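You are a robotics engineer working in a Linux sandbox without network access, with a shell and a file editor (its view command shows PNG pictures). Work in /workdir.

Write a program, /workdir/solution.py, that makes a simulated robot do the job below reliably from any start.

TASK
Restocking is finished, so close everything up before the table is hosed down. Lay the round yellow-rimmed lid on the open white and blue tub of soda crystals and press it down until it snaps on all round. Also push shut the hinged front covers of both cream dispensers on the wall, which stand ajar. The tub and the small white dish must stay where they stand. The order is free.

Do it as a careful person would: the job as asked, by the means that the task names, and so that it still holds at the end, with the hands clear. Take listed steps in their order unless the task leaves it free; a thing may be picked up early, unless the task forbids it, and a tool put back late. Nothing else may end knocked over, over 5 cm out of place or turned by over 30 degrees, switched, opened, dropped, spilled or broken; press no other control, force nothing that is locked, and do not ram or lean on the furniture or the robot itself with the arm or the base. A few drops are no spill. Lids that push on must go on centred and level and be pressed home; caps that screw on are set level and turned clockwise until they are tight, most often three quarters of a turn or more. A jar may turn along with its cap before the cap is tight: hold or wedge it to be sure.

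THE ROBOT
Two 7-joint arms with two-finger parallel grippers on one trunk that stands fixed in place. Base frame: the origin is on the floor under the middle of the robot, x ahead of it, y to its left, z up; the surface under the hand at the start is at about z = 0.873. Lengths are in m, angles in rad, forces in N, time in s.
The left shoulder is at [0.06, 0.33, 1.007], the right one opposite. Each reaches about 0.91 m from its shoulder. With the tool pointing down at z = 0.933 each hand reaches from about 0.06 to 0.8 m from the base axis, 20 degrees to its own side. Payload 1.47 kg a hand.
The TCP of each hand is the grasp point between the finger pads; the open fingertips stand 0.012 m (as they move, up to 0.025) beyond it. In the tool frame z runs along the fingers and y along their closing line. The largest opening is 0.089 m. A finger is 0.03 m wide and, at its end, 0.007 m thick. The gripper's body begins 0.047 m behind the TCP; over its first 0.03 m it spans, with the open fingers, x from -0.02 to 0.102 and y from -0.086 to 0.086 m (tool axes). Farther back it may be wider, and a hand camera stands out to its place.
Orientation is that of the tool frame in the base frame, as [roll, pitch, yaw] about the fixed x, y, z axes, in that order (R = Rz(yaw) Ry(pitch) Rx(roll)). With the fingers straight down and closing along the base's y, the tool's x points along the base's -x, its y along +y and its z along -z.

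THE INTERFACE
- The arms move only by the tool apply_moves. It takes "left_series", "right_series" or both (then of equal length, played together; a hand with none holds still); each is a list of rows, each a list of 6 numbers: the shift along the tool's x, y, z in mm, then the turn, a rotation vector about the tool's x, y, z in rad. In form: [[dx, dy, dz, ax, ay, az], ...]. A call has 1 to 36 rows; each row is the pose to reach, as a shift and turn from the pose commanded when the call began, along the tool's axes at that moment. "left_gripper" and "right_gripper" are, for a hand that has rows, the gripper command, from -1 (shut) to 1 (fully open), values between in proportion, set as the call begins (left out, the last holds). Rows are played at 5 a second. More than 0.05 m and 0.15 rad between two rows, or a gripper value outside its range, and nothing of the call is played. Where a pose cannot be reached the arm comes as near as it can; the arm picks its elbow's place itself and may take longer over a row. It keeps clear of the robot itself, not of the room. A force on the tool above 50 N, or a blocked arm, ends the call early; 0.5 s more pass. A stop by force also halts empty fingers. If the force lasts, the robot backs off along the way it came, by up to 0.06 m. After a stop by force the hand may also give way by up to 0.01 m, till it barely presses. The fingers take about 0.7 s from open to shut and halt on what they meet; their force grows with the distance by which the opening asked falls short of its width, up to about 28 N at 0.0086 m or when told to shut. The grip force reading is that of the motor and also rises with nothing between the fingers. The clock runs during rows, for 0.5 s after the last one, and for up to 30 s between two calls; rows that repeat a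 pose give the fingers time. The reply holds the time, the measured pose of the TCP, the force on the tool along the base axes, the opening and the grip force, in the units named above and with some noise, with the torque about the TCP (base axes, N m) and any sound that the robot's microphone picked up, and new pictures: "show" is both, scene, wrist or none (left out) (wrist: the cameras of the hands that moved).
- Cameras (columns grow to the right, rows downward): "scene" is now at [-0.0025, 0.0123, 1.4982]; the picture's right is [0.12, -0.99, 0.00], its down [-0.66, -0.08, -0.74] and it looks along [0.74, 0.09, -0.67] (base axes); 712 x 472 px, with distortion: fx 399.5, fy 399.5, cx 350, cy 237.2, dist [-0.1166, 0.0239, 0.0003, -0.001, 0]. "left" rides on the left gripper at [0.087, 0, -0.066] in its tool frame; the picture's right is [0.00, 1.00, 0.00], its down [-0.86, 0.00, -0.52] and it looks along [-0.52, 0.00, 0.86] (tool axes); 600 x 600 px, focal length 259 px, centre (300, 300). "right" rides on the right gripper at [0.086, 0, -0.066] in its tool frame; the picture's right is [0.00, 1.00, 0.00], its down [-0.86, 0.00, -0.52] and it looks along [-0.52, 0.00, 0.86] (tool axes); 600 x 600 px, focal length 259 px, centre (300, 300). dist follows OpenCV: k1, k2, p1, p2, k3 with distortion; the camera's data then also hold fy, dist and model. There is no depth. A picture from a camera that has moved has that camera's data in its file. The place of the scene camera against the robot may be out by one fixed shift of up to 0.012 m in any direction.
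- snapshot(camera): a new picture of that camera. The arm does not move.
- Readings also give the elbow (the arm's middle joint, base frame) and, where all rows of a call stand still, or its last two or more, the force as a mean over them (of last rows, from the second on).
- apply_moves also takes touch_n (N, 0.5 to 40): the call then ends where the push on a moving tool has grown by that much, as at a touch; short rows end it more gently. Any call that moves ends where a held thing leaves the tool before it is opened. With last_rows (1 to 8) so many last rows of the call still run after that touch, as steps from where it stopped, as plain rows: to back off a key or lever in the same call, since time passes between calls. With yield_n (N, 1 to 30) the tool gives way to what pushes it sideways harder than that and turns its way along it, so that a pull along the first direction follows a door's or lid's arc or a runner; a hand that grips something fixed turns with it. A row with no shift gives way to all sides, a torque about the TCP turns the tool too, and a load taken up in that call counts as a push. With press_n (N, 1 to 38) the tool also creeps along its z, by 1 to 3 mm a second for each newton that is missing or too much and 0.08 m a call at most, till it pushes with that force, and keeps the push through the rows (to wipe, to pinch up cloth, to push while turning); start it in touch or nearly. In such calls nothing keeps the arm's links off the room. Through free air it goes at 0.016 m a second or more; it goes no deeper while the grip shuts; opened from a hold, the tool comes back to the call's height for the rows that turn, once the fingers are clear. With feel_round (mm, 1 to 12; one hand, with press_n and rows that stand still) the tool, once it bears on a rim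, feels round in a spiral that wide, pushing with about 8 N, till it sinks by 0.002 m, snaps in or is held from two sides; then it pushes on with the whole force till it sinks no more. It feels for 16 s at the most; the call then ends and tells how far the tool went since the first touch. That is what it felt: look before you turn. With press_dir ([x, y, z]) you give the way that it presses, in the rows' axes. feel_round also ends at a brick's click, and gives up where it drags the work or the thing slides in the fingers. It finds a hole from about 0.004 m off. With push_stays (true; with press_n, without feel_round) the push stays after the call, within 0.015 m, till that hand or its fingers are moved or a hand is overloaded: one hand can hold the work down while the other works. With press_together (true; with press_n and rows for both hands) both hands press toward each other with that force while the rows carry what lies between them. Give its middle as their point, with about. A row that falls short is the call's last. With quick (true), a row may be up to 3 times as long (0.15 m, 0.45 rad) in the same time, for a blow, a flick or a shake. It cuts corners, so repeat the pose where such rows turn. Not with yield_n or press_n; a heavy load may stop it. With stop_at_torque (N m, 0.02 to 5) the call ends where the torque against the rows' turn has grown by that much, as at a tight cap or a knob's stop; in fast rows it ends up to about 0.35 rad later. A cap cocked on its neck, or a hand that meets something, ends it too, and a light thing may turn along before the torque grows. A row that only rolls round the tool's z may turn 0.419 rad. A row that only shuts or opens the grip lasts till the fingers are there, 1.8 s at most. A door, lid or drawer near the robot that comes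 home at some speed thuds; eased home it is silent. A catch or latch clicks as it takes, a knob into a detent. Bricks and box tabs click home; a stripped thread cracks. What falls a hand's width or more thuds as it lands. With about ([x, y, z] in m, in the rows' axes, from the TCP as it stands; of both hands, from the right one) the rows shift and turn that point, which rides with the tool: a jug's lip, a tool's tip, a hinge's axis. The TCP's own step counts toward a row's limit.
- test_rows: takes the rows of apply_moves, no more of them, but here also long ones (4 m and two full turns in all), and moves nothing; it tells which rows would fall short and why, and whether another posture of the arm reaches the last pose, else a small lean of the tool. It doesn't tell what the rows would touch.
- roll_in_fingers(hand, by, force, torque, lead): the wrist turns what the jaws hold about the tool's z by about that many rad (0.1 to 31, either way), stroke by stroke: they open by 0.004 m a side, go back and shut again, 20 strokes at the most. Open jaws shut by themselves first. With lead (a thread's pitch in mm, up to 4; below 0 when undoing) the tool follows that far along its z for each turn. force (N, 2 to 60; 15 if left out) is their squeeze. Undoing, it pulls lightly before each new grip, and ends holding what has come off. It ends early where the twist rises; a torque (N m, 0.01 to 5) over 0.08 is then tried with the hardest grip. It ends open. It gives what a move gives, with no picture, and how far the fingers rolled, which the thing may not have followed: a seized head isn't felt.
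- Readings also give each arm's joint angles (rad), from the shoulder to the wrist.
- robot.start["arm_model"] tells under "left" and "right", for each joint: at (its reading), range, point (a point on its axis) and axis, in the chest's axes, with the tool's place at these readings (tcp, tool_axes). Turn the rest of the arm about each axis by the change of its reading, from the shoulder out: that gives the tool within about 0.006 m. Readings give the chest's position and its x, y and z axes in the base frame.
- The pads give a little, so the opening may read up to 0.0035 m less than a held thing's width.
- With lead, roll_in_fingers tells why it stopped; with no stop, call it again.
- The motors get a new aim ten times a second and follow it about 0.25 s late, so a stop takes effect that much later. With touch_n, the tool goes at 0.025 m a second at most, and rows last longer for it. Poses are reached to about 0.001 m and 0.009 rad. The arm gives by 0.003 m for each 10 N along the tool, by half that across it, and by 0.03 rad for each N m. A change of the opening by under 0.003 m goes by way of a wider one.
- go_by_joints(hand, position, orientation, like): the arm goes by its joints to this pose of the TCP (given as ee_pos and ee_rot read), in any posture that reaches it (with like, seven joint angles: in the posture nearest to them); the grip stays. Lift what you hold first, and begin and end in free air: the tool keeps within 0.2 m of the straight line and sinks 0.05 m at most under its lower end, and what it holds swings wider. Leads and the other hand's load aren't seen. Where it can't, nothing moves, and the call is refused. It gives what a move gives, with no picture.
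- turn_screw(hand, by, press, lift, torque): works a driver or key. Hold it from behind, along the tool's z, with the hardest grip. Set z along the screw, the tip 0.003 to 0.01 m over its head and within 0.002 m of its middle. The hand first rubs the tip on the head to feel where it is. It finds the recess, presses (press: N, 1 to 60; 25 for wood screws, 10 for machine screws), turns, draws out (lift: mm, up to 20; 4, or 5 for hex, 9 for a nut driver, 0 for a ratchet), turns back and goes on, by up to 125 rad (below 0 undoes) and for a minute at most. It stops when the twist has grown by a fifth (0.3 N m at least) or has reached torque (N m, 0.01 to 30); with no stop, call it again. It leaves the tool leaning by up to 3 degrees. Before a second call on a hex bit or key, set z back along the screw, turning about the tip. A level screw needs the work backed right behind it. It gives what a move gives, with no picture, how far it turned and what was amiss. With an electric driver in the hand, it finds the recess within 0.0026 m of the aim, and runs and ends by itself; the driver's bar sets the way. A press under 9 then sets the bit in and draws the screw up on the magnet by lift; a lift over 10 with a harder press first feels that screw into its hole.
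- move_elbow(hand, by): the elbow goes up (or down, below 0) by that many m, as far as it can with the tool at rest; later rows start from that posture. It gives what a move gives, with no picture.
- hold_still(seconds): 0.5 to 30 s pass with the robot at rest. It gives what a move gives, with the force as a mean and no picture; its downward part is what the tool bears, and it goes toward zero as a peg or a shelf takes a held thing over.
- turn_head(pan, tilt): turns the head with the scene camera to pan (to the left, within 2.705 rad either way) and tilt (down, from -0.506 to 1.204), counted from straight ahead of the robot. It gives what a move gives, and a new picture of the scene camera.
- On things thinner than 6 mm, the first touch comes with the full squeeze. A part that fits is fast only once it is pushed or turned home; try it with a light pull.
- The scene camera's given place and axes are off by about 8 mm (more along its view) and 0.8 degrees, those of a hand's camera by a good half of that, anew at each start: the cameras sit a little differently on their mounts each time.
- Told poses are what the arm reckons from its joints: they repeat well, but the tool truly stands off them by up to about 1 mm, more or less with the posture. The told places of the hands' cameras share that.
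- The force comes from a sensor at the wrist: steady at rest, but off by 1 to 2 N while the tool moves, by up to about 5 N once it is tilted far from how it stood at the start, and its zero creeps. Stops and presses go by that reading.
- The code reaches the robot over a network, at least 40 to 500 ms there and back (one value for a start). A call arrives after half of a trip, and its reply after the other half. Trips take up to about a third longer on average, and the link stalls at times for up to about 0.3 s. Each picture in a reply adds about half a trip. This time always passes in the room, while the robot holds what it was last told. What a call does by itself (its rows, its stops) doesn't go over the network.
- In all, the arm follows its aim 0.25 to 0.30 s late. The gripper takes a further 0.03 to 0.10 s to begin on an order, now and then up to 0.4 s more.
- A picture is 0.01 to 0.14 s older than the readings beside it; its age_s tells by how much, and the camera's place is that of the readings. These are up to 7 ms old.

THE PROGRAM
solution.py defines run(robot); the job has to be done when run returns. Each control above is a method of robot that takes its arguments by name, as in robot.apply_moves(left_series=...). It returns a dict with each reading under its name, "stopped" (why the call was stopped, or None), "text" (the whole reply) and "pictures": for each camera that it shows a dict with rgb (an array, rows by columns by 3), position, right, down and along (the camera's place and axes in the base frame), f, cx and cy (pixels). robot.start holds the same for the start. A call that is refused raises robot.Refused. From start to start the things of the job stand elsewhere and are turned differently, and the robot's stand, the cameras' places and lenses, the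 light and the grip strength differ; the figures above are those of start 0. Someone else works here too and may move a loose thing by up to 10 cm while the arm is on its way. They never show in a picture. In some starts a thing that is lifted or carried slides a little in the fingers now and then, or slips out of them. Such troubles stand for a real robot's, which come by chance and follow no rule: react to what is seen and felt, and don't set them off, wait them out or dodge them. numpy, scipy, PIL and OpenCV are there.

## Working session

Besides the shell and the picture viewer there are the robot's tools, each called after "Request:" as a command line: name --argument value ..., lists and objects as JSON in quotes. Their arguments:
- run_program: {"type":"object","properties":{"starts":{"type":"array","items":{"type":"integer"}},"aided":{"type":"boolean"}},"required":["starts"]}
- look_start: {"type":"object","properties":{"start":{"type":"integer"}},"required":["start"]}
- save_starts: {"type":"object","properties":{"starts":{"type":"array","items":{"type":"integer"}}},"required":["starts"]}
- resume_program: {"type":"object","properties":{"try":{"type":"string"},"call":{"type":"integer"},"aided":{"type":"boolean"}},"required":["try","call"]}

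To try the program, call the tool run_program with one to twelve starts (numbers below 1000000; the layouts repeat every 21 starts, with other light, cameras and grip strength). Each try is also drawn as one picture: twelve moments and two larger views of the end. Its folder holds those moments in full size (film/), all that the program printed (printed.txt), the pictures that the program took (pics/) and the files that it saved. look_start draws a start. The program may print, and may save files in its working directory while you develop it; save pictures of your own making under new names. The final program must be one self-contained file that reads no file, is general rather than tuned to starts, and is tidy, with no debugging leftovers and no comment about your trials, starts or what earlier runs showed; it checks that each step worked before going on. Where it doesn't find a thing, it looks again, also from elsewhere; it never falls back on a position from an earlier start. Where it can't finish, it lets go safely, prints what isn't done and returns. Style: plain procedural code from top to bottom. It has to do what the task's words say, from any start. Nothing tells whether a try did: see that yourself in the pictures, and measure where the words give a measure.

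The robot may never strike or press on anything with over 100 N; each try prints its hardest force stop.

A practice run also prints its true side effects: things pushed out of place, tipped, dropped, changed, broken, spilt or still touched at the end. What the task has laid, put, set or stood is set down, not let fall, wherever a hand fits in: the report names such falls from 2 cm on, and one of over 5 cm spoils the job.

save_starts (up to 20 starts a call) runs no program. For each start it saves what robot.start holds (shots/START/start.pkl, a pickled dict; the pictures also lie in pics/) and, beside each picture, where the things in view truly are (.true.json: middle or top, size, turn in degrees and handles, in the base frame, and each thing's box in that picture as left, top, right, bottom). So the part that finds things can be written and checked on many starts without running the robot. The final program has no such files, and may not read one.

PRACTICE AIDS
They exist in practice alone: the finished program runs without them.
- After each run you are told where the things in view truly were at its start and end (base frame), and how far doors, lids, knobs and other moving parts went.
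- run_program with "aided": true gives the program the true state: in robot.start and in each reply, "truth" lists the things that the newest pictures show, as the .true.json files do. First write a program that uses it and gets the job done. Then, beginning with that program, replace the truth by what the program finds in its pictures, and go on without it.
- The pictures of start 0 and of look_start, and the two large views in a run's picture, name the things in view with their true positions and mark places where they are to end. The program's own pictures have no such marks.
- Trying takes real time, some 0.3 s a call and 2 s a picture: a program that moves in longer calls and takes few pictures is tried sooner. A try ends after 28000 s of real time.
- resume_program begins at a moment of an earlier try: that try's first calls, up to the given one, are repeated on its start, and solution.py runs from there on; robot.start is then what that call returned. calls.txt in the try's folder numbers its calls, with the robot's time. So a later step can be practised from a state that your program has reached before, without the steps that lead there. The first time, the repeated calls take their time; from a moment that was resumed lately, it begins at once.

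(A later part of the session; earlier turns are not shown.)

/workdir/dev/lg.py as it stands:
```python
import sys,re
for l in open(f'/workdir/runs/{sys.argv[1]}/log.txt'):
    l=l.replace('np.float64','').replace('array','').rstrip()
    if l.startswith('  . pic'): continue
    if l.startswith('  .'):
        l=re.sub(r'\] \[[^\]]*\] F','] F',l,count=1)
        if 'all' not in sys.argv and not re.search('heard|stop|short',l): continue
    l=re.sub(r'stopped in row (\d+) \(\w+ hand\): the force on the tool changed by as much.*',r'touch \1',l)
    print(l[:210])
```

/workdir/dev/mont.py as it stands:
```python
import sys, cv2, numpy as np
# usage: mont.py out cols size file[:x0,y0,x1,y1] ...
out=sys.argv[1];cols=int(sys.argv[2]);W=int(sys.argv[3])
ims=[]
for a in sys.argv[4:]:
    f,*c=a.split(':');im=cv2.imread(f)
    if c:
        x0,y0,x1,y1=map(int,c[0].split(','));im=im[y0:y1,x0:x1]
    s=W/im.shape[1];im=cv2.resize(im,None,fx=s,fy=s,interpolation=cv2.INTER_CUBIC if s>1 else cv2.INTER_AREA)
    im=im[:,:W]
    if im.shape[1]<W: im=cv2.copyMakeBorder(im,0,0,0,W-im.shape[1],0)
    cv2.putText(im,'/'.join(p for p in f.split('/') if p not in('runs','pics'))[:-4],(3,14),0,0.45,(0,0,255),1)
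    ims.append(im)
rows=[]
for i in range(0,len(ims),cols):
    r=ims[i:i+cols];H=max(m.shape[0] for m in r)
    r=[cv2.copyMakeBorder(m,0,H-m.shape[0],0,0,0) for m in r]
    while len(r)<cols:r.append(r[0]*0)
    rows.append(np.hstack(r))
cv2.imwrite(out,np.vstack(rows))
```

```bash
cd /workdir && cat dev/p_job.py
```

```text
def map_room():
    """Boxes that the arms keep out of: what has been found, and the parts of the room that the job gives no view of."""
    lid, tub, bands, table = state["lid"], state["tub"], state["bands"], state["table"]
    boxes = {"table": ([0.15, -2, 0], [2, 2, table]), "trunk": ([-0.3, -0.09, 0], [0.05, 0.09, 1.7])}
    things = [np.array([0.27, 0, 0])]
    for name, place in (("lid", lid), ("tub", tub)):
        if place is not None:
            boxes[name] = (place[:3] - [0.058, 0.058, 0.2], place[:3] + [0.058, 0.058, 0.005])
            things.append(place[:3])
    wall, left, _ = np.max(things, axis=0) + 0.25
    if bands:
        low, high = np.min(list(bands.values()), axis=0), np.max(list(bands.values()), axis=0)
        boxes["dispensers"] = (low - [0.08, 0.05, 0.12], high + [1, 0.05, 0.2])
        wall, left = high[0] + 0.08, high[1] + 0.29
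    boxes.update(wall=([wall, -2, 0], [2, 2, 3]), beside=([0.48, left, 0], [2, 2, 3]))
    state["boxes"] = {name: np.array(box, float) for name, box in boxes.items()}


def note(**found):
    state.update(found)
    map_room()


def look(robot, camera):
    picture = call(robot, "snapshot", camera=camera)["pictures"][camera]
    return make_view(picture, state["mounts"].get(camera, np.zeros(6)))


def set_grip(robot, hand, opening):
    """Sets the opening with the tool at rest; gives the width that the fingers came to."""
    return slide(robot, hand, [tool_pose(hand)], opening=opening, rest=4)[hand + "_grip_width"]


def park(robot, hands=HANDS):
    for hand in hands:
        place, axes = tool_pose(hand)
        if np.linalg.norm(place - rest_pose(hand)[0]) > 0.03 and not reach(robot, hand, [rest_pose(hand)]):
            slide(robot, hand, [(place - 0.05 * axes[:, 2] + 0.05 * UP, axes)], touch_n=15)
            reach(robot, hand, [rest_pose(hand)])


def search(robot, spot, on_wall=False):
    """Looks round with the head, then with each hand from two places, until the thing is spotted; None if it never is."""
    park(robot)
    for pan in (robot.start["head pan, tilt"][0], 0.55, -0.55, 0.0):
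        call(robot, "turn_head", pan=pan, tilt=0.35 if on_wall else 0.8)
        found = spot(make_view(state["reading"]["pictures"]["scene"]))
        if found is not None:
            return found
    for hand in HANDS:
        for y in (0.4 * SIDE[hand], 0.05 * SIDE[hand]):
            if found is None and reach(robot, hand, [(np.array([0.4, y, 1.22]), aim(0, -15 if on_wall else 70))]):
                found = spot(look(robot, hand))
        park(robot)
    return found


def viewpoint(target, axes, distance=0.15):
    """The tool pose with these axes from which the hand's camera sees the target clear of the fingers."""
    return target[:3] - axes @ [0.04, 0, distance], axes


def calibrate(robot, hand):
    """Finds how the hand's camera sits on its mount, from sightings of the lid with the hand turned different ways."""
    side, lid, rows, sums = SIDE[hand], state["lid"], [], []
    state["mounts"].pop(hand, None)
    park(robot, [OTHER[hand]])
    for turns, distance in (((-90, 90, 0), 0.19), ((0, 90, 0), 0.12), ((-60, 45, -70), 0.13), ((0, 50, 0), 0.15)):
        if not reach(robot, hand, [viewpoint(lid, aim(side * turns[0], turns[1], side * turns[2]), distance)]):
            continue
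        view = look(robot, hand)
        lid = spot_lid(view, lid)
        if lid is None or (rows and np.linalg.norm(lid[:3] - sums[-1]) > 0.03):
            return False
        note(lid=lid)
        place, axes = view["told"]
        rows.append(np.hstack([np.eye(3), -axes, -np.cross(axes.T, lid[:3] - place).T]))
        sums.append(lid[:3])
    if len(rows) < 3:
        return False
    rows, sums = np.vstack(rows), np.concatenate(sums)
    prior = np.diag([0, 0, 0, 0.1, 0.1, 0.1, 0.1, 0.1, 0.1])
    values = np.linalg.lstsq(np.vstack([rows, prior]), np.r_[sums, np.zeros(9)], rcond=None)[0]
    out("CAL", hand, values[:3], values[3:] * 1000, "res", (rows @ values - sums) * 1000)  # DEV
    if np.abs(rows @ values - sums).max() > 0.003:
        return False
    state["mounts"][hand] = values[3:]
    note(lid=np.r_[values[:3], lid[3:]])
    return True


def pinch_poses(lid, azimuth, roll):
    """Above, before and at the lid's near edge with one finger over it and one under, then lifting it level."""
    toward, tilt = heading(azimuth), Rotation.align_vectors([normal_of(lid)], [UP])[0].as_matrix()
    lean = np.degrees(np.arcsin(-(tilt @ toward)[2]))
    dip = max(22 - lean, 0)
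    axes = tilt @ aim(azimuth, dip, roll)
    edge = lid[:3] - tilt @ (0.059 * toward + 0.0045 * UP)
    place = edge + (0.010 - TIP) * axes[:, 2] + 0.0075 * tilt @ aim(azimuth, dip)[:, 0]
    near = ("table", "lid")
    return [(place - 0.04 * toward + 0.12 * UP, axes, "lid"), (place - 0.03 * tilt @ toward, axes, *near), (place, axes, *near),
            (place + 0.03 * UP, aim(azimuth, 10 + max(lean, 0), roll), *near), (place + 0.11 * UP, aim(azimuth, 5, roll), *near)]


def lay_poses(tub, azimuth, roll, held=None):
    """Over the tub, down with the lid's far skirt beyond the rim, back till that hooks, fingers out, and away.

    held is the lid's middle and normal in the tool's frame."""
    toward, axes = heading(azimuth), aim(azimuth, 10, roll)
    wanted = aim(azimuth, 10)[:, 0]
    middle, normal = held or (np.array([0, 0, 0.072]), axes.T @ wanted)
    axes = Rotation.align_vectors([wanted], [axes @ normal])[0].as_matrix() @ axes
    place = tub + 0.0097 * UP - axes @ middle
    ways = ((0.006, 0.035), (0.006, 0), (0.0, 0), (0.0, 0.002), (-0.03, 0.002), (-0.08, 0.1))
    return [(place + ahead * toward + up * UP, axes, "tub", "lid") for ahead, up in ways]


def plan_carry():
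    """The hand, its azimuths at the lid and at the tub, and its roll, by which the whole carry goes best; or None."""
    lid, tub, best = state["lid"], state["tub"], (0, None)
    for hand in ("right", "left"):
        side = SIDE[hand]
        for pick, lay in ((90, 90), (90, 75), (105, 105), (75, 75), (105, 90), (90, 60), (75, 60), (60, 60), (120, 105)):
            plan = (hand, -side * pick, -side * lay, -side * 90)
            options = postures(hand, pinch_poses(lid, plan[1], plan[3]) + lay_poses(tub, *plan[2:]))
            if options and options[0][1] > best[0]:
                best = (options[0][1], plan)
            if best[0] > 0.4:
                break
        if best[0] > 0.1:
            break
    out("PLAN", best)  # DEV
    return best[1]


def holds_lid(hand):
    return 0.005 < state["reading"][hand + "_grip_width"] < 0.017


def pick_lid(robot, hand, azimuth, lay_azimuth, roll):
    """Pinches the lid's edge where it overhangs and lifts it; tells whether the fingers hold it."""
    poses = pinch_poses(state["lid"], azimuth, roll)
    if not reach(robot, hand, poses + lay_poses(state["tub"], lay_azimuth, roll)):
        return False
    set_grip(robot, hand, 0.022)
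    for stage, leeway in ((0, 0.03), (1, 0.008)):
        slide(robot, hand, [poses[stage]], step=0.015)
        lid = spot_lid(look(robot, hand), state["lid"])
        if lid is None or np.linalg.norm(lid[:3] - state["lid"][:3]) > leeway:
            slide(robot, hand, poses[:1], step=0.015)
            return False
        note(lid=lid)
        poses = pinch_poses(lid, azimuth, roll)
    if not slide(robot, hand, poses[1:3], step=0.005, touch_n=10)["stopped"]:
        set_grip(robot, hand, 0)
        if holds_lid(hand):
            slide(robot, hand, poses[3:4], step=0.005)
        if holds_lid(hand):
            slide(robot, hand, poses[4:], step=0.01)
    if holds_lid(hand):
        return True
    withdraw(robot, hand, azimuth)
    return False


def withdraw(robot, hand, azimuth):
    """Opens a little, draws the fingers back off the lid's edge and rises."""
    set_grip(robot, hand, 0.02)
    place, axes = tool_pose(hand)
    back = place - 0.03 * heading(azimuth)
    slide(robot, hand, [(back, axes)], step=0.005)
    slide(robot, hand, [(np.r_[back[:2], max(back[2], state["table"] + 0.2)], axes)])


def sight_held(view, hand, guess):
    """The middle and the normal of the held lid in the tool's frame, from its edge-on outline; or None."""
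    place, axes = tool_pose(hand)
    tries = []
    for lean in (0, -0.07, 0.07):
        turn = Rotation.from_rotvec([lean, 0, 0])
        pose = np.r_[place + axes @ turn.apply(guess[0]), Rotation.align_vectors([axes @ turn.apply(guess[1])], [UP])[0].as_rotvec()]
        tries.append(fit(view, lid_outline, pose, [0.005] * 3 + [0.03, 0.03, 0.001], (20, 12, 8, 4, 2, 2)))
    pose, share = max(tries, key=lambda found: found[1])
    out("HELD", pose[:3], round(tilt_of(pose), 1), axes.T @ (pose[:3] - place), axes.T @ normal_of(pose), [round(float(q), 2) for _, q in tries])  # DEV
    return (axes.T @ (pose[:3] - place), axes.T @ normal_of(pose)) if share > 0.4 else None


def lay_lid(robot, hand, azimuth, roll):
    """Carries the lid over the tub, hooks its far skirt over the rim and lets it down; tells whether it got there."""
    held = (np.array([0, 0, 0.072]), aim(0, 0, roll).T @ UP)
    for _ in range(6):
        poses = lay_poses(state["tub"], azimuth, roll, held)
        slide(robot, hand, poses[:1], step=0.012)
        if not holds_lid(hand):
            return False
        view = look(robot, hand)
        tub, held = spot_tub(view, state["tub"]), sight_held(view, hand, held) or held
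        if tub is None:
            tub = spot_tub(look(robot, "scene"))
            note(tub=state["tub"] if tub is None else np.r_[tub[:2], state["tub"][2]])
            continue
        note(tub=tub, table=tub[2] - TUB_HEIGHT)
        poses = lay_poses(tub, azimuth, roll, held)
        if np.linalg.norm(poses[0][0] - tool_pose(hand)[0]) > 0.005:
            continue
        slide(robot, hand, poses[:2], step=0.004, touch_n=7)
        if holds_lid(hand) and tool_pose(hand)[0][2] < poses[1][0][2] + 0.004:
            slide(robot, hand, poses[2:3], step=0.002)
            slide(robot, hand, poses[3:4], opening=0.015, rest=3)
            slide(robot, hand, poses[4:5], step=0.003)
            slide(robot, hand, poses[5:])
            note(lid=level(tub))
            return True
    return False


def put_back(robot, hand, azimuth, roll):
    """Lays a lid that could not be brought onto the tub back where it was picked up."""
    poses = pinch_poses(state["lid"], azimuth, roll)
    slide(robot, hand, [poses[4]], step=0.012)
    slide(robot, hand, [poses[3], poses[2]], step=0.005, touch_n=7)
    withdraw(robot, hand, azimuth)


def carry_lid(robot):
    """Brings the lid from where it lies onto the tub; tells whether it lies there now."""
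    plan = plan_carry()
    if plan is None:
        return False
    hand, pick, lay, roll = plan
    park(robot, [OTHER[hand]])
    if not ((hand in state["mounts"] or calibrate(robot, hand)) and pick_lid(robot, hand, pick, lay, roll)):
        return False
    if lay_lid(robot, hand, lay, roll):
        return True
    if holds_lid(hand):
        put_back(robot, hand, pick, roll)
    return False


def inspect(robot, hand):
    """Measures the lid on the tub, and the tub under it, from aslant; tells whether both were seen."""
    side = SIDE[hand]
    for turns in ((-75, 35, -90), (-45, 40, -60), (0, 45, 0)):
        if not reach(robot, hand, [viewpoint(state["lid"][:3] - 0.02 * UP, aim(side * turns[0], turns[1], side * turns[2]), 0.17)]):
            continue
        view = look(robot, hand)
        lid = spot_lid(view, state["lid"])
        if lid is None or abs(lid[2] - state["tub"][2]) > 0.025:
            continue
        tub, share = max((fit_tub(view, np.r_[guess[:2], state["tub"][2]], lidded=True) for guess in (state["tub"], lid)),
                         key=lambda found: found[1])
        out("INSPECT", (lid[:3] - tub) * 1000, round(tilt_of(lid), 1), tub, round(share, 2))  # DEV
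        if share > 0.45:
            note(lid=lid, tub=tub)
            return True
    return False


def seated():
    offset = state["lid"][:3] - state["tub"]
    return tilt_of(state["lid"]) < 1.8 and np.hypot(*offset[:2]) < 0.003 and offset[2] < 0.0025


def nudge_lid(robot, hand):
    """Pushes the edge where the lid overhangs toward the tub's middle, with the side of the shut, upright fingers."""
    lid, tub = state["lid"], state["tub"]
    outward = unit((lid[:3] - tub + 0.03 * normal_of(lid)) * [1, 1, 0])
    height = lid[2] - LID_RADIUS * (normal_of(lid) @ outward) - 0.003 + TIP
    start, end = (np.r_[middle[:2], height] + (LID_RADIUS + FINGER_WIDTH / 2 + gap) * outward
                  for middle, gap in ((lid, 0.008), (tub, 0)))
    for sign in sorted((1, -1), key=lambda sign: -sign * outward @ tool_pose(hand)[1][:, 0]):
        poses = [(place, frame(-UP, sign * outward), "lid", "tub") for place in (start + 0.06 * UP, start, end)]
        if reach(robot, hand, poses):
            set_grip(robot, hand, 0)
            if not slide(robot, hand, poses[1:2], step=0.005, touch_n=6)["stopped"]:
                slide(robot, hand, poses[2:], step=0.0015, touch_n=8)
            slide(robot, hand, [poses[1], poses[0]], step=0.01)
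            return


def press_lid(robot, hand, force, round_about):
    """Presses the lid's middle, and if asked four places round it, with the shut fingers; tells whether it lay evenly deep."""
    top = state["lid"][:3] + (LID_HEIGHT / 2 + TIP + 0.005) * UP
    places = [top] + [top + 0.036 * heading(90 * k) for k in range(4 * round_about)]
    ways = [aim(-SIDE[hand] * azimuth, 90) for azimuth in (0, 45, 90)]
    axes = next((axes for axes in ways if reach(robot, hand, [(p, axes, "lid", "tub") for p in [top + 0.06 * UP] + places])), None)
    if axes is None:
        return False
    set_grip(robot, hand, 0)
    lid = spot_lid(look(robot, hand), state["lid"])
    if lid is None or np.linalg.norm(lid[:3] - state["lid"][:3]) > 0.006:
        return False
    heights = []
    for place in places:
        slide(robot, hand, [(place, axes)], step=0.015, rest=0)
        if not slide(robot, hand, [(place - 0.012 * UP, axes)], step=0.001, touch_n=4)["stopped"]:
            break
        slide(robot, hand, [tool_pose(hand)], rest=9, press_n=force)
        heights.append(tool_pose(hand)[0][2])
        slide(robot, hand, [(tool_pose(hand)[0] + (0.012 + 0.0004 * force) * UP, axes)], step=0.005, rest=0)
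    slide(robot, hand, [(tool_pose(hand)[0] + 0.05 * UP, axes)])
    out("PRESS", force, np.array(heights), state["snapped"])  # DEV
    return len(heights) == len(places) and np.ptp(heights) < 0.0015


def fasten_lid(robot):
    """Settles the lid that lies on the tub and presses it home; tells whether it snapped on and sits level."""
    hand = "left" if state["lid"][1] > 0.1 else "right"
    park(robot, [OTHER[hand]])
    if not ((hand in state["mounts"] or calibrate(robot, hand)) and inspect(robot, hand)):
        return False
    for attempt in range(4):
        if seated():
            break
        if attempt % 2 == 0 and np.hypot(*(state["lid"][:2] - state["tub"][:2])) < 0.0025:
            press_lid(robot, hand, 7, False)
        else:
            nudge_lid(robot, hand)
        if not inspect(robot, hand):
            return False
    for force in (26, 36):
        if not seated():
            return False
        even = press_lid(robot, hand, force, True)
        if not inspect(robot, hand):
            return False
        if even and state["snapped"] and seated():
            return True
    return False


def close_tub(robot):
    """Finds the lid anew in each round and takes it on from there; gives what is amiss, or None when it is on."""
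    for _ in range(6):
        note(lid=search(robot, spot_lid))
        if state["lid"] is None:
            return "the lid was not found"
        if state["tub"] is None or state["lid"][2] < state["tub"][2] - 0.03:
            note(tub=search(robot, spot_tub))
            if state["tub"] is None:
                return "the open tub was not found"
            if not carry_lid(robot):
                continue
        if fasten_lid(robot):
            return None
    return "the lid is not snapped onto the tub"


def push_poses(hinge, angle, axes):
    """From before the cover's free side along its arc until a little past shut."""
    ways = [(angle, 0.05), (angle, 0.015)] + [(a, 0.004 + a / 5000) for a in np.arange(angle - 10, 4, -10)] + [(0, -0.008)]
    tips = [hinge + 0.07 * heading(-90 - a) + gap * heading(180 - a) for a, gap in ways]
    return [(tip - TIP * axes[:, 2], axes, "dispensers") for tip in tips]


def survey_cover(robot, hand, colour):
    """Looks at a dispenser from the front, from other spots if need be; gives its hinge and its angle, or None."""
    for offset in ((-0.17, 0.01, 0), (-0.17, 0.01, 0), (-0.15, -0.02, -0.01), (-0.2, 0.04, 0.01), (-0.22, -0.04, 0)):
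        guess = state["bands"][colour]
        if not any(reach(robot, hand, [(guess + BAND_TO_HINGE + offset, aim(-SIDE[hand] * azimuth, -15), "dispensers")]) for azimuth in (0, 20)):
            continue
        view = look(robot, hand)
        band = spot_band(view, colour, guess)
        if band is None:
            continue
        note(bands={name: place + band - guess for name, place in state["bands"].items()})
        found = spot_cover(view, band + BAND_TO_HINGE, (0.009, 0.024, 0.002)) if np.linalg.norm(band - guess) < 0.025 else None
        if found is not None:
            return found
    return None


def shut_cover(robot, colour):
    """Pushes a dispenser's cover shut with the fingertips; tells whether it is seen shut afterward."""
    hand = "left" if state["bands"][colour][1] > 0.03 else "right"
    park(robot, [OTHER[hand]])
    set_grip(robot, hand, 0)
    pushed = False
    for attempt in range(4):
        found = survey_cover(robot, hand, colour)
        if found is None:
            return False
        hinge, angle = found
        if pushed and angle < 3.5:
            return True
        toward = hinge - [0, 0.07 + 0.33 * SIDE[hand], 0]
        ways = [push_poses(hinge, max(angle, 0), aim(np.degrees(np.arctan2(toward[1], toward[0])), dip)) for dip in (2, -12, -24)]
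        poses = next((poses for poses in ways if attempt < 3 and reach(robot, hand, poses)), None)
        if poses is None:
            return False
        touched = slide(robot, hand, poses[1:], step=0.003, touch_n=10)["stopped"]
        place, axes = tool_pose(hand)
        pushed = bool(touched) and (place + TIP * axes[:, 2])[0] > hinge[0] - 0.012
        out("PUSH", bool(touched), (place + TIP * axes[:, 2] - hinge) * 1000)  # DEV
        slide(robot, hand, [(place - 0.1 * axes[:, 2], axes)], step=0.015)
    return False


def run(robot):
    state.clear()
    note(reading=robot.start, arms=robot.start["arm_model"], chest=np.array(robot.start["chest position"]),
         table=TABLE_Z, lid=None, tub=None, bands=None, mounts={}, snapped=False)
    note(bands=search(robot, spot_dispensers, on_wall=True))
    undone = [close_tub(robot)]
    if state["bands"] is None:
        undone.append("the dispensers were not found")
    else:
        for colour in ("green", "blue"):
            if not shut_cover(robot, colour):
                undone.append(f"the cover of the dispenser with the {colour} label is not seen shut")
    park(robot)
    undone = [words for words in undone if words]
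    print("Not done: " + "; ".join(undone) + "." if undone else "The lid is snapped on and both covers are shut.")
```

```bash
cd /workdir && cat dev/p_vision.py dev/p_find.py
```

```text
def make_view(picture, mount=np.zeros(6)):
    """A picture's colour channels and camera; mount is the camera's shift and turn off its told place."""
    rgb = cv2.GaussianBlur(picture["rgb"].astype(np.float32), (0, 0), 0.7)
    cast = np.median((rgb + 5) / (rgb.mean(axis=2, keepdims=True) + 5), axis=(0, 1))
    red, green, blue = np.moveaxis(rgb / cast, 2, 0)
    total = cv2.GaussianBlur(red + green + blue, (0, 0), 5) + 60
    channels = {"yellow": (np.minimum(red, green) - blue) / total, "blue": (blue - red) / total,
                "green": (green - np.maximum(red, blue)) / total, "ink": (0.4 * blue - red) / total,
                "light": 0.6 * (red + green + blue) / total}
    axes = np.column_stack([picture["right"], picture["down"], picture["along"]])
    return {"channels": channels, "told": (np.array(picture["position"]), axes), "mount": np.array(mount),
            "focal": np.array([picture["f"], picture.get("fy", picture["f"])]),
            "centre": np.array([picture["cx"], picture["cy"]]) - 0.5, "dist": np.array(picture.get("dist", np.zeros(5)))}


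def camera_pose(view):
    place, axes = view["told"]
    return place + axes @ view["mount"][:3], axes @ Rotation.from_rotvec(view["mount"][3:]).as_matrix()


def project(view, points):
    """Pixels of base-frame points; far off the picture for those beside or behind the camera."""
    place, axes = camera_pose(view)
    local = (points - place) @ axes
    depth = np.maximum(local[..., 2], 1e-4)
    x, y = np.clip(local[..., 0] / depth, -3, 3), np.clip(local[..., 1] / depth, -3, 3)
    k1, k2, p1, p2, k3 = view["dist"]
    r2 = np.minimum(x * x + y * y, 2.0)
    gain = 1 + r2 * (k1 + r2 * (k2 + r2 * k3))
    bent = [x * gain + 2 * p1 * x * y + p2 * (r2 + 2 * x * x), y * gain + p1 * (r2 + 2 * y * y) + 2 * p2 * x * y]
    return np.stack(bent, axis=-1) * view["focal"] + view["centre"]


def rays(view, pixels):
    flat = ((np.reshape(pixels, (-1, 1, 2)) - view["centre"]) / view["focal"]).astype(float)
    flat = cv2.undistortPoints(flat, np.eye(3), view["dist"])[:, 0]
    return np.column_stack([flat, np.ones(len(flat))]) @ camera_pose(view)[1].T


def sample(view, channel, pixels):
    return map_coordinates(view["channels"][channel], [pixels[..., 1], pixels[..., 0]], order=1, cval=np.nan)


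def placed(pose, points):
    """Points of a thing in the base frame; its pose is a place and a rotation vector."""
    return Rotation.from_rotvec(pose[3:6]).apply(points) + pose[:3]


def circle(radius, height, angles):
    """Points on a level circle, with the directions along it and away from its axis."""
    outward = np.column_stack([np.cos(angles), np.sin(angles), np.zeros(len(angles))])
    return radius * outward + height * UP, np.cross(UP, outward), outward


def flanks(eye, lower, upper, count):
    """The two side lines of a cone between two (radius, height) rings as the eye sees them, as edge samples."""
    slope = (upper[0] - lower[0]) / (upper[1] - lower[1])
    half = np.arccos(np.clip((lower[0] + slope * (eye[2] - lower[1])) / np.hypot(*eye[:2]), -1, 1))
    if not 0.3 < half < 2:
        return np.zeros((3, 0, 3))
    angles = np.repeat(np.arctan2(eye[1], eye[0]) + np.array([-half, half]), count)
    share = np.tile(np.linspace(0, 1, count), 2)[:, None]
    (bottom, _, outward), (top, _, _) = circle(*lower, angles), circle(*upper, angles)
    return bottom + share * (top - bottom), top - bottom, -outward


def lid_outline(eye):
    """Edge samples about the middle of the lid: points, direction along, side on which the channel is higher, channel, signed."""
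    angles, half = np.linspace(0, 2 * np.pi, 72, endpoint=False), LID_HEIGHT / 2
    edges = [(*flanks(eye, (LID_RADIUS, -0.003), (LID_RADIUS, 0.001), 5), "yellow", True)]
    points, along, outward = circle(LID_RADIUS, -half, angles)
    shown = (outward @ eye > LID_RADIUS) == (eye[2] > -half)
    edges.append((points[shown], along[shown], (UP - outward)[shown], "yellow", True))
    points, along, outward = circle(LID_RADIUS - LID_CORNER, half - LID_CORNER, angles)
    beside, over = outward @ eye - LID_RADIUS + LID_CORNER, eye[2] - half + LID_CORNER
    normal = (abs(over) * outward + np.abs(beside)[:, None] * UP) / np.hypot(beside, over)[:, None]
    shown = beside * over < 0
    edges.append(((points + LID_CORNER * normal)[shown], along[shown], -normal[shown], "yellow", True))
    if eye[2] > 0.3 * np.linalg.norm(eye):
        for radius, side in zip(LID_RING, (1, -1)):
            points, along, outward = circle(radius, LID_FACE, angles)
            edges.append((points, along, side * outward, "ink", True))
    return edges


def tub_radius(height):
    return TUB_RADIUS + TUB_TAPER * height


def tub_outline(eye, lidded=False):
    """Edge samples about the middle of the tub's rim."""
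    angles = np.linspace(0, 2 * np.pi, 90, endpoint=False)
    edges = [(*flanks(eye, (tub_radius(-0.085), -0.085), (tub_radius(-0.018), -0.018), 14), "light", False)]
    if not lidded:
        edges.append((*circle(TUB_RADIUS, 0, angles), "light", False))
    for height, side in TUB_STRIPES[2 * lidded:]:
        points, along, outward = circle(tub_radius(height), height, angles)
        sight = eye - points
        shown = np.sum((outward - TUB_TAPER * UP) * sight, axis=1) > 0.2 * np.linalg.norm(sight, axis=1)
        edges.append((points[shown], along[shown], np.tile(side * UP, (shown.sum(), 1)), "ink", True))
    return edges


def line(start, end, count, rising, channel, signed):
    points = np.linspace(start, end, count)
    return points, np.tile(points[-1] - points[0], (count, 1)), np.tile(rising, (count, 1)), channel, signed


def label_outline(colour):
    """Edge samples about the middle of a bottle's coloured band."""
    return [line([0, -0.004, side * BAND_HEIGHT / 2], [0, 0.004, side * BAND_HEIGHT / 2], 5, -side * UP, colour, True)
            for side in (1, -1)]


def cover_outline(eye=None):
    """Edge samples about the middle of a cover's hinge: level and upright edges of the cover and of its window."""
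    edges = []
    for near, far, low, high in (COVER, WINDOW):
        for z in (low, high):
            edges.append(line([0, -near - 0.003, z], [0, -far + 0.003, z], 12, UP, "light", False))
        for y in (near, far):
            edges.append(line([0, -y, low + 0.005], [0, -y, high - 0.005], 14, heading(90), "light", False))
    return edges


def find_edges(view, edges, pose, span):
    """Searches across each edge sample; gives points, normals and pixels of those found, and how many were due."""
    offsets = np.arange(-span - 0.5, span + 0.6, 0.5)
    found, in_view = [(np.zeros((0, 3)), np.zeros((0, 2)), np.zeros((0, 2)))], 0
    for points, along, rising, channel, signed in edges:
        if len(points) == 0:
            continue
        pixels = project(view, placed(pose, points))
        tangent = project(view, placed(pose, points + 1e-4 * along)) - pixels
        tangent /= np.linalg.norm(tangent, axis=1, keepdims=True) + 1e-12
        normal = tangent[:, ::-1] * [1, -1]
        normal *= np.sign(np.sum(normal * (project(view, placed(pose, points + 1e-4 * rising)) - pixels), axis=1))[:, None]
        across = pixels[:, None] + offsets[:, None] * normal[:, None]
        slope = np.mean([sample(view, channel, across + k * tangent[:, None] + 0.5 * normal[:, None])
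                         - sample(view, channel, across + k * tangent[:, None] - 0.5 * normal[:, None]) for k in (-1, 0, 1)], axis=0)
        visible = np.isfinite(slope).all(axis=1)
        slope = np.nan_to_num(slope if signed else np.abs(slope))
        middle = slope[:, 1:-1]
        peaks = (middle >= slope[:, :-2]) & (middle > slope[:, 2:]) & (middle > 0.008)
        best = np.argmax(peaks * middle / (1 + (offsets[1:-1] / span) ** 2), axis=1) + 1
        before, at, after = (slope[np.arange(len(best)), best + k] for k in (-1, 0, 1))
        shift = offsets[best] + 0.25 * (after - before) / np.maximum(2 * at - before - after, 1e-9)
        keep = visible & peaks.any(axis=1)
        found.append((points[keep], normal[keep], (pixels + shift[:, None] * normal)[keep]))
        in_view += visible.sum()
    return *(np.vstack(part) for part in zip(*found)), max(in_view, 0.7 * sum(len(edge[0]) for edge in edges))


def fit(view, outline, guess, spread, spans):
    """Fits a thing's pose to its edges in ever narrower searches; gives the pose and the share of the edges matched."""
    def misses(pose):
        return np.sum(normals * (project(view, placed(pose, points)) - pixels), axis=1)

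    def residuals(pose):
        miss, soft = misses(pose), 0.2 * span + 0.2
        return np.r_[np.sign(miss) * soft * np.sqrt(np.log1p((miss / soft) ** 2)), (pose - guess) / spread]

    pose = guess
    for span in spans:
        eye = Rotation.from_rotvec(pose[3:]).inv().apply(camera_pose(view)[0] - pose[:3])
        points, normals, pixels, due = find_edges(view, outline(eye), pose, span)
        if len(points) < 4:
            return pose, 0.0
        pose = least_squares(residuals, pose, x_scale=spread, max_nfev=12).x
    return pose, np.sum(np.abs(misses(pose)) < 0.8) / due


def level(place):
    return np.r_[place, 0.0, 0.0, 0.0]


def normal_of(pose):
    return Rotation.from_rotvec(pose[3:]).apply(UP)


def tilt_of(pose):
    return np.degrees(np.arccos(np.clip(normal_of(pose)[2], -1, 1)))


def blobs(view, channel, threshold, least):
    """Outlines of the patches in which a channel is above the threshold."""
    mask = (view["channels"][channel] > threshold).astype(np.uint8)
    contours, _ = cv2.findContours(mask, cv2.RETR_EXTERNAL, cv2.CHAIN_APPROX_NONE)
    return [contour[:, 0] for contour in contours if len(contour) >= least]


def over_table(place):
    return 0.15 < place[0] < 0.9 and abs(place[1]) < 0.85 and -0.1 < place[2] - state["table"] < 0.25


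def fit_lid(view, guess, spans=(10, 6, 3, 2)):
    return fit(view, lid_outline, guess, [0.015, 0.015, 0.015, 0.15, 0.15, 0.001], spans)


def spot_lid(view, guess=None):
    """The lid's pose in one picture, or None: from the guess if that fits, else from blue and yellow patches."""
    tries = [] if guess is None else [fit_lid(view, guess)]
    for channel, threshold in (("blue", 0.05), ("yellow", 0.17), ("blue", 0.025), ("yellow", 0.13), ("yellow", 0.21)):
        if tries and max(share for _, share in tries) > 0.75:
            break
        for outline in blobs(view, channel, threshold, 60):
            directions = rays(view, cv2.convexHull(outline))
            directions /= np.linalg.norm(directions, axis=1, keepdims=True)
            half_angle = np.arccos((directions @ directions.T).min()) / 2
            middle = unit(rays(view, (outline.min(axis=0) + outline.max(axis=0)) / 2)[0])
            place = camera_pose(view)[0] + middle * (LID_RING[1] if channel == "blue" else LID_RADIUS) / np.sin(half_angle)
            if over_table(place):
                tries.append(fit_lid(view, level(place), (max(8, round(60 * half_angle)), 8, 5, 3, 2)))
    pose, share = max(tries, key=lambda found: found[1], default=(None, 0))
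    out("lid", pose, round(share, 2), len(tries))  # DEV
    return pose if share > 0.65 else None


def fit_tub(view, guess, spans=(10, 6, 3, 2), lidded=False):
    spread = [0.015, 0.015, 0.0001 if lidded else 0.015, 0.0001, 0.0001, 0.0001]
    pose, share = fit(view, lambda eye: tub_outline(eye, lidded), level(guess), spread, spans)
    return pose[:3], share


def spot_tub(view, guess=None):
    """The middle of the open tub's rim in one picture, or None: from the guess if that fits, else from its blue stripes."""
    tries = [] if guess is None else [fit_tub(view, guess)]
    if not tries or tries[0][1] < 0.62:
        x, y = np.meshgrid(np.arange(0.2, 0.82, 0.004), np.arange(-0.8, 0.8, 0.004))
        places = np.column_stack([x.ravel(), y.ravel(), np.full(x.size, state["table"] + TUB_HEIGHT)])
        places = places[np.isfinite(sample(view, "blue", project(view, places)))]
        toward = camera_pose(view)[0] - places
        angles = np.arctan2(toward[:, 1], toward[:, 0])[:, None] + np.linspace(-1.1, 1.1, 9)
        outward = np.stack([np.cos(angles), np.sin(angles), 0 * angles], axis=2)
        rim, stripe, body, foot, under = (
            np.nan_to_num(sample(view, "blue", project(view, places[:, None] + tub_radius(z) * outward + z * UP)))
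            for z in (0, -0.013, -0.027, -0.095, -0.101))
        ridge = stripe - np.maximum(np.maximum(rim, body), -0.01)
        score = np.clip(ridge, -0.01, 0.015).sum(axis=1) + 0.5 * np.clip(np.maximum(foot, under), -0.02, 0.03).sum(axis=1)
        for _ in range(5 if len(places) else 0):
            best = places[np.argmax(score)]
            tries.append(fit_tub(view, best, (5, 3, 2, 2)))
            score[np.linalg.norm(places - best, axis=1) < 0.02] = -1
    place, share = max(tries, key=lambda found: found[1], default=(None, 0))
    out("tub", place, round(share, 2), len(tries))  # DEV
    return place if share > 0.5 else None


def band_sights(view, colour):
    """For each patch of that colour in an upright picture, the sight lines to its top and bottom, scaled to 1 m ahead."""
    sights = []
    for outline in blobs(view, colour, 0.04, 8):
        (left, top), (right, bottom) = outline.min(axis=0), outline.max(axis=0)
        lines = rays(view, [[(left + right) / 2, top - 0.1], [(left + right) / 2, bottom + 0.1]])
        if lines[:, 0].min() > 0.3:
            sights.append(lines / lines[:, :1])
    return sights


def spot_dispensers(view):
    """Rough places of the green and the blue label band, which hang side by side at one height, or None."""
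    eye, pairs = camera_pose(view)[0], []
    for green in band_sights(view, "green"):
        for blue in band_sights(view, "blue"):
            ahead = DISPENSER_PITCH / max(abs(green[1, 1] - blue[1, 1]), 1e-6)
            heights = ahead * np.array([green[0, 2] - green[1, 2], blue[0, 2] - blue[1, 2]]) / BAND_HEIGHT
            step = ahead * abs(green[1, 2] - blue[1, 2])
            places = [eye + ahead * sights.mean(axis=0) for sights in (green, blue)]
            if (step < 0.012 and 0.5 < heights.min() and heights.max() < 2.2
                    and 0.6 < places[0][0] < 1.2 and 0.2 < places[0][2] - state["table"] < 0.6):
                pairs.append((step, dict(zip(("green", "blue"), places))))
    out("pairs", pairs)  # DEV
    return min(pairs, key=lambda pair: pair[0])[1] if pairs else None


def spot_band(view, colour, guess):
    """The place of a label band from near by, as far off as its height tells, or None."""
    places = []
    for sights in band_sights(view, colour):
        place = camera_pose(view)[0] + sights.mean(axis=0) * BAND_HEIGHT / (sights[0, 2] - sights[1, 2])
        if np.linalg.norm(place - guess) < 0.3:
            pose, share = fit(view, lambda _: label_outline(colour), level(place), [0.1] * 3 + [0.0005] * 3, (4, 2))
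            if share > 0.6 and np.linalg.norm(pose[:3] - guess) < 0.2 and abs(pose[2] - guess[2]) < 0.06:
                places.append(pose[:3])
    out("band", colour, places)  # DEV
    return min(places, key=lambda place: np.linalg.norm(place - guess), default=None)


def spot_cover(view, guess, leeway):
    """A cover's hinge and how many degrees it stands open, or None; the hinge lies within the leeway of the guess."""
    light = cv2.GaussianBlur(view["channels"]["light"], (0, 0), 0.8)
    view["channels"]["level edge"], view["channels"]["upright edge"] = np.minimum(np.abs(np.gradient(light)), 0.015)
    steps = [np.arange(-way, way + 1e-9, step) for way, step in zip(leeway, (0.003, 0.0015, 0.002))]
    hinges = guess + np.stack(np.meshgrid(*steps), axis=-1).reshape(-1, 3)
    tries = []
    toward = camera_pose(view)[0] - guess
    for angle in np.arange(0, 65 + np.degrees(np.arctan2(toward[1], -toward[0])), 4):
        turn = np.array([0, 0, 0, 0, 0, -np.radians(angle)])
        score = sum(np.nan_to_num(sample(view, "upright edge" if along[0, 2] else "level edge",
                                         project(view, hinges[:, None] + placed(turn, points)))).sum(axis=1)
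                    for points, along, *_ in cover_outline())
        tries.append((score.max(), level(hinges[np.argmax(score)]) + turn))
    fits = [fit(view, cover_outline, pose, [0.003] * 3 + [0.003, 0.003, 0.05], (3, 2, 2))
            for _, pose in sorted(tries, key=lambda found: -found[0])[:4]]
    pose, share = max(fits, key=lambda found: found[1])
    out("cover", pose[:3], round(-np.degrees(pose[5]), 1), round(share, 2), [(round(-np.degrees(p[5])), round(float(q), 2)) for p, q in fits])  # DEV
    return (pose[:3], -np.degrees(pose[5])) if share > 0.55 else None
```

```bash
cd /workdir && python dev/lg.py 012_start2007 | cut -c1-220 | head -80; ls runs/012_start2007 runs/012_start2007/pics
```

```text
pairs [((0.00193941969166894), {'green': ([0.8029, 0.3758, 1.3018]), 'blue': ([0.8029, 0.2665, 1.3013])})]
lid [ 0.3553  0.152   0.929   0.0098 -0.0019  0.    ] 1.0 2
tub [0.298  0.4533 0.997 ] 0.82 5
PLAN ((0.8311907375480645), ('right', 90, 90, 90))
lid [ 0.3717  0.1592  0.9223  0.0045  0.0022 -0.    ] 1.0 3
lid [ 0.3788  0.1487  0.9219 -0.0049 -0.0096 -0.    ] 1.0 4
lid [ 0.3755  0.1419  0.9206 -0.0035  0.002  -0.    ] 1.0 1
CAL right [0.37   0.1503 0.9144] [-1.6967  3.219  10.9835 -1.5938 -0.4377  0.0717] res [ 0.0509 -0.0319 -0.2683  0.0294 -0.09    0.1633 -0.0803  0.1219  0.105 ]
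lid [ 0.3697  0.1495  0.9146 -0.0081 -0.0005 -0.    ] 0.99 1
lid [ 0.3702  0.1505  0.9144 -0.0029  0.0045 -0.    ] 0.88 1
tub [0.2999 0.4577 0.993 ] 0.17 6
HELD [0.2994 0.4574 1.0419] 10.7 [0.0003 0.0002 0.0704] [ 0.0032 -0.9998  0.0174] [0.8, 0.83, 0.72]
tub [0.2975 0.4528 0.9979] 0.7 5
tub [0.2494 0.4425 0.9823] 0.2 6
HELD [0.2963 0.4589 1.0415] 10.5 [-0.      0.0002  0.0707] [ 0.0072 -0.9998  0.019 ] [0.88, 0.86, 0.73]
tub [0.2999 0.4567 0.9925] 0.67 5
tub [0.3026 0.4547 0.9987] 0.2 6
HELD [0.2996 0.4626 1.0424] 9.8 [0.0002 0.0002 0.0705] [ 0.0062 -0.9998  0.0187] [0.88, 0.86, 0.78]
tub [0.3    0.4569 0.9923] 0.66 5
tub [0.2311 0.4199 0.9798] 0.21 6
HELD [0.3004 0.4632 1.0417] 10.0 [-0.0002 -0.0003  0.0708] [ 0.0052 -0.9997  0.0218] [0.86, 0.84, 0.72]
tub [0.2997 0.4564 0.993 ] 0.68 5
tub [0.2308 0.4197 0.9799] 0.2 6
HELD [0.2996 0.4621 1.0407] 10.5 [-0.0001  0.0012  0.0705] [ 0.0033 -0.9995  0.0302] [0.83, 0.86, 0.72]
tub [0.2995 0.456  0.9934] 0.64 5
tub [0.3007 0.4559 0.9967] 0.22 6
HELD [0.2996 0.4623 1.0426] 9.8 [-0.      0.0004  0.0701] [ 0.0065 -0.9997  0.0236] [0.86, 0.68, 0.74]
tub [0.3    0.4569 0.9922] 0.66 5
lid [ 0.3566  0.1553  0.9292  0.0094 -0.0003  0.    ] 1.0 2
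tub [0.298  0.4533 0.997 ] 0.82 5
PLAN ((0.8255061765691317), ('right', 90, 90, 90))
lid [ 0.3715  0.1526  0.9143 -0.0068 -0.0002 -0.    ] 1.0 5
lid [ 0.3719  0.1536  0.9144 -0.0036  0.0051 -0.    ] 0.88 1
tub [0.263  0.4903 0.9819] 0.2 6
HELD [0.2971 0.4591 1.0405] 10.3 [-0.0002 -0.0008  0.0715] [ 0.0045 -1.      0.0014] [0.84, 0.8, 0.68]
tub [0.3001 0.4571 0.9919] 0.66 5
tub [0.2292 0.4247 0.9772] 0.22 6
HELD [0.3002 0.4629 1.0413] 10.6 [-0.0003  0.      0.0715] [ 0.0014 -0.9999  0.0104] [0.71, 0.83, 0.68]
tub [0.2995 0.4559 0.9935] 0.64 5
tub [0.3124 0.4499 0.9809] 0.71 6
HELD [0.2993 0.4616 1.0416] 10.1 [-0.0008 -0.0002  0.0718] [ 0.0016 -0.9999  0.0152] [0.78, 0.8, 0.67]
tub [0.3121 0.45   0.9811] 0.74 1
HELD [0.3111 0.4563 1.0252] 10.1 [-0.001   0.      0.0717] [ 0.0024 -0.9999  0.0163] [0.82, 0.83, 0.71]
lid [ 0.3203  0.4474  0.9772 -0.0056  0.0045 -0.    ] 1.0 1
lid [ 0.3144  0.4552  0.977   0.0121 -0.0128 -0.    ] 1.0 6
lid [0.3155 0.4518 0.9732 0.0003 0.0047 0.    ] 0.96 1
lid [ 0.3162  0.456   0.9785 -0.0001  0.0009  0.    ] 1.0 1
CAL left [0.3133 0.4485 0.9804] [ 6.6953  2.6592 -2.3973 -0.29    1.5249  1.074 ] res [ 0.1294 -0.0342 -0.2807  0.0139  0.3279  0.0131 -0.2501  0.1545  0.3037  0.1068 -0.4482 -0.0362]
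lid [ 0.3135  0.4482  0.98    0.0025  0.0065 -0.    ] 1.0 1
INSPECT [ 0.5534 -1.3148 -1.1154] 0.4 [0.3129 0.4495 0.9811] 0.91
lid [ 0.313   0.4477  0.9801  0.0073 -0.0053 -0.    ] 0.93 1
  . 190.7 apply l [0.3137, 0.4488, 1.0096] F [-0.3, 0.2, 1.4] w 0.0 touch 8
  . 193.5 apply l [0.3142, 0.449, 1.0079] F [-8.0, -2.6, 25.5] w 0.0 heard: snap
  . 199.3 apply l [0.3493, 0.4477, 1.0086] F [-0.4, -0.1, 1.0] w 0.0 touch 9
  . 208.1 apply l [0.3135, 0.4844, 1.0088] F [-0.3, 0.1, 0.9] w 0.0 touch 9
  . 217.0 apply l [0.2782, 0.4483, 1.0086] F [-0.4, 0.2, 0.9] w 0.0 touch 9
  . 226.0 apply l [0.3135, 0.4122, 1.0085] F [-0.2, 0.3, 1.1] w 0.0 touch 10
PRESS 26 [1.0079 1.0082 1.0083 1.008  1.008 ] True
lid [ 0.3158  0.4491  0.9789  0.0026  0.0068 -0.    ] 1.0 1
INSPECT [ 0.5797 -1.1165 -2.2172] 0.4 [0.3152 0.4502 0.9811] 0.89
band green [([0.8713, 0.4088, 1.2748])]
band green [([0.8672, 0.4035, 1.2757])]
cover [0.8602 0.443  1.2514] 44.4 0.85 [(44, 0.85), (41, 0.64), (39, 0.73), (45, 0.85)]
  . 255.5 apply l [0.8331, 0.3724, 1.2528] F [-1.3, 0.1, 0.1] w 0.0 heard: thud
  . 256.9 apply l [0.8333, 0.3724, 1.2533] F [-1.4, 0.3, 0.8] w 0.0 touch 3
PUSH True [ -2.8987 -69.3687   1.1711]
band green [([0.869 , 0.3993, 1.2753])]
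cover [0.8592 0.4442 1.2511] 0.2 0.9 [(0, 0.9), (2, 0.86), (3, 0.83), (9, 0.67)]
band blue [([0.8761, 0.2986, 1.2739])]
cover [0.8629 0.3308 1.2511] 48.3 0.75 [(47, 0.69), (43, 0.74), (44, 0.65), (48, 0.75)]
  . 278.5 apply l [0.8323, 0.2644, 1.2518] F [-0.4, 0.3, 0.6] w 0.0 heard: thud
  . 279.9 apply l [0.8331, 0.264, 1.2528] F [-2.1, 0.8, 0.8] w 0.0 touch 3
PUSH True [ -5.9078 -68.7538   1.0048]
band blue [([0.8757, 0.2938, 1.2739])]
cover [0.8599 0.3338 1.2507] -0.2 0.88 [(0, 0.88), (1, 0.88), (7, 0.71), (10, 0.69)]
runs/012_start2007:
calls.txt
film
film.png
log.txt
pics
printed.txt
solution.py

runs/012_start2007/pics:
000_left.json
000_left.png
000_right.json
000_right.png
000_scene.json
000_scene.png
005_scene.json
005_scene.png
006_scene.json
006_scene.png
007_scene.json
007_scene.png
010_right.json
010_right.png
013_right.json
013_right.png
015_right.json
015_right.png
020_right.json
020_right.png
023_right.json
023_right.png
031_right.json
031_right.png
032_scene.json
032_scene.png
034_right.json
034_right.png
035_scene.json
035_scene.png
037_right.json
037_right.png
038_scene.json
038_scene.png
040_right.json
040_right.png
041_scene.json
041_scene.png
043_right.json
043_right.png
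044_scene.json
044_scene.png
046_right.json
046_right.png
047_scene.json
047_scene.png
058_scene.json
058_scene.png
059_scene.json
059_scene.png
064_right.json
064_right.png
067_right.json
067_right.png
075_right.json
075_right.png
076_scene.json
076_scene.png
078_right.json
078_right.png
079_scene.json
079_scene.png
081_right.json
081_right.png
083_right.json
083_right.png
094_left.json
094_left.png
096_left.json
096_left.png
099_left.json
099_left.png
101_left.json
101_left.png
104_left.json
104_left.png
107_left.json
107_left.png
134_left.json
134_left.png
138_left.json
138_left.png
140_left.json
140_left.png
147_left.json
147_left.png
150_left.json
150_left.png
157_left.json
157_left.png
```

```bash
cd /workdir && python dev/mont.py /tmp/m1.png 3 520 runs/012_start2007/pics/031_right.png runs/012_start2007/pics/032_scene.png runs/012_start2007/pics/034_right.png runs/012_start2007/pics/081_right.png runs/012_start2007/pics/083_right.png runs/012_start2007/pics/007_scene.png; cat dev/ld.py; cat dev/t8.py | head -60
```

```text
import sys,json,glob,re,pickle,os
import numpy as np, cv2
np.set_printoptions(precision=4,suppress=True,linewidth=200)
def load(f):
    p=json.load(open(f[:-4]+'.json'));p['rgb']=cv2.imread(f)[:,:,::-1];return p
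def pics(run,cam): return sorted(glob.glob(f'/workdir/runs/{run}/pics/*_{cam}.png'))
for _f in('motion','const','vision','find'): exec(open(f'/workdir/dev/p_{_f}.py').read())
state['table']=0.873
LOG=[]
def out(*a): LOG.append(a)
def draw(pic,view,items,crop=None,z=2):
    im=cv2.resize(np.ascontiguousarray(pic['rgb'][:,:,::-1]),None,fx=z,fy=z,interpolation=cv2.INTER_CUBIC);allp=[]
    for outline,pose in items:
        eye=Rotation.from_rotvec(pose[3:]).inv().apply(camera_pose(view)[0]-pose[:3])
        for e in outline(eye):
            if len(e[0]):
                for p in project(view,placed(pose,e[0])): cv2.circle(im,tuple(int(round(v)) for v in((p+0.5)*z-0.5)*8),8,(0,0,255),-1,cv2.LINE_AA,3);allp.append(p)
    if crop:
        a=np.array(allp)*z;c=((a.min(0)+a.max(0))/2).astype(int);r=int(np.ptp(a,axis=0).max()/2*1.15+10)
        im=cv2.resize(cv2.getRectSubPix(im,(2*r,2*r),tuple(map(float,c))),(crop,crop),interpolation=cv2.INTER_AREA)
    return im
def grid(ims,cols,out='/workdir/dev/a.png'):
    ims=list(ims)
    while len(ims)%cols: ims.append(ims[0]*0)
    cv2.imwrite(out,np.vstack([np.hstack(ims[i:i+cols]) for i in range(0,len(ims),cols)]))
def true0(s):
    th={}
    for c in('scene','left','right'):
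        for t in json.load(open(f'/workdir/shots/{s%21}/pics/000_{c}.true.json'))['things']: th[t['name']]=t
    pv=np.array(th['soap dispenser cover']['pivot'])
    return np.array([pv[0]-0.488,pv[1]-0.296,0.9137]),np.array(th['soda crystals tub']['centre'][:2]+[0.98]),pv
exec(open('dev/ld.py').read())
F=[f'shots/{s}/pics/000_scene.png' for s in [0]+list(range(2,21))]
for s in range(2,14): F+=pics(f'009_start{s}','scene')[1:]+[pics(f'009_start{s}','right')[k] for k in(1,2,7)]
for r in('003','004','005','006','007'):F+=pics(r+'_start0','left')[1:]+pics(r+'_start0','scene')[1:]
Q=[]
for f in F:
    v=make_view(load(f));l=spot_lid(v);Q.append((float(LOG[-1][2]),LOG[-1][3],f[-30:],None if l is None else (l[:3].round(3).tolist(),round(tilt_of(l)))))
print(len(Q))
for q in sorted(Q,key=lambda q:q[0])[:26]:print(q)
```

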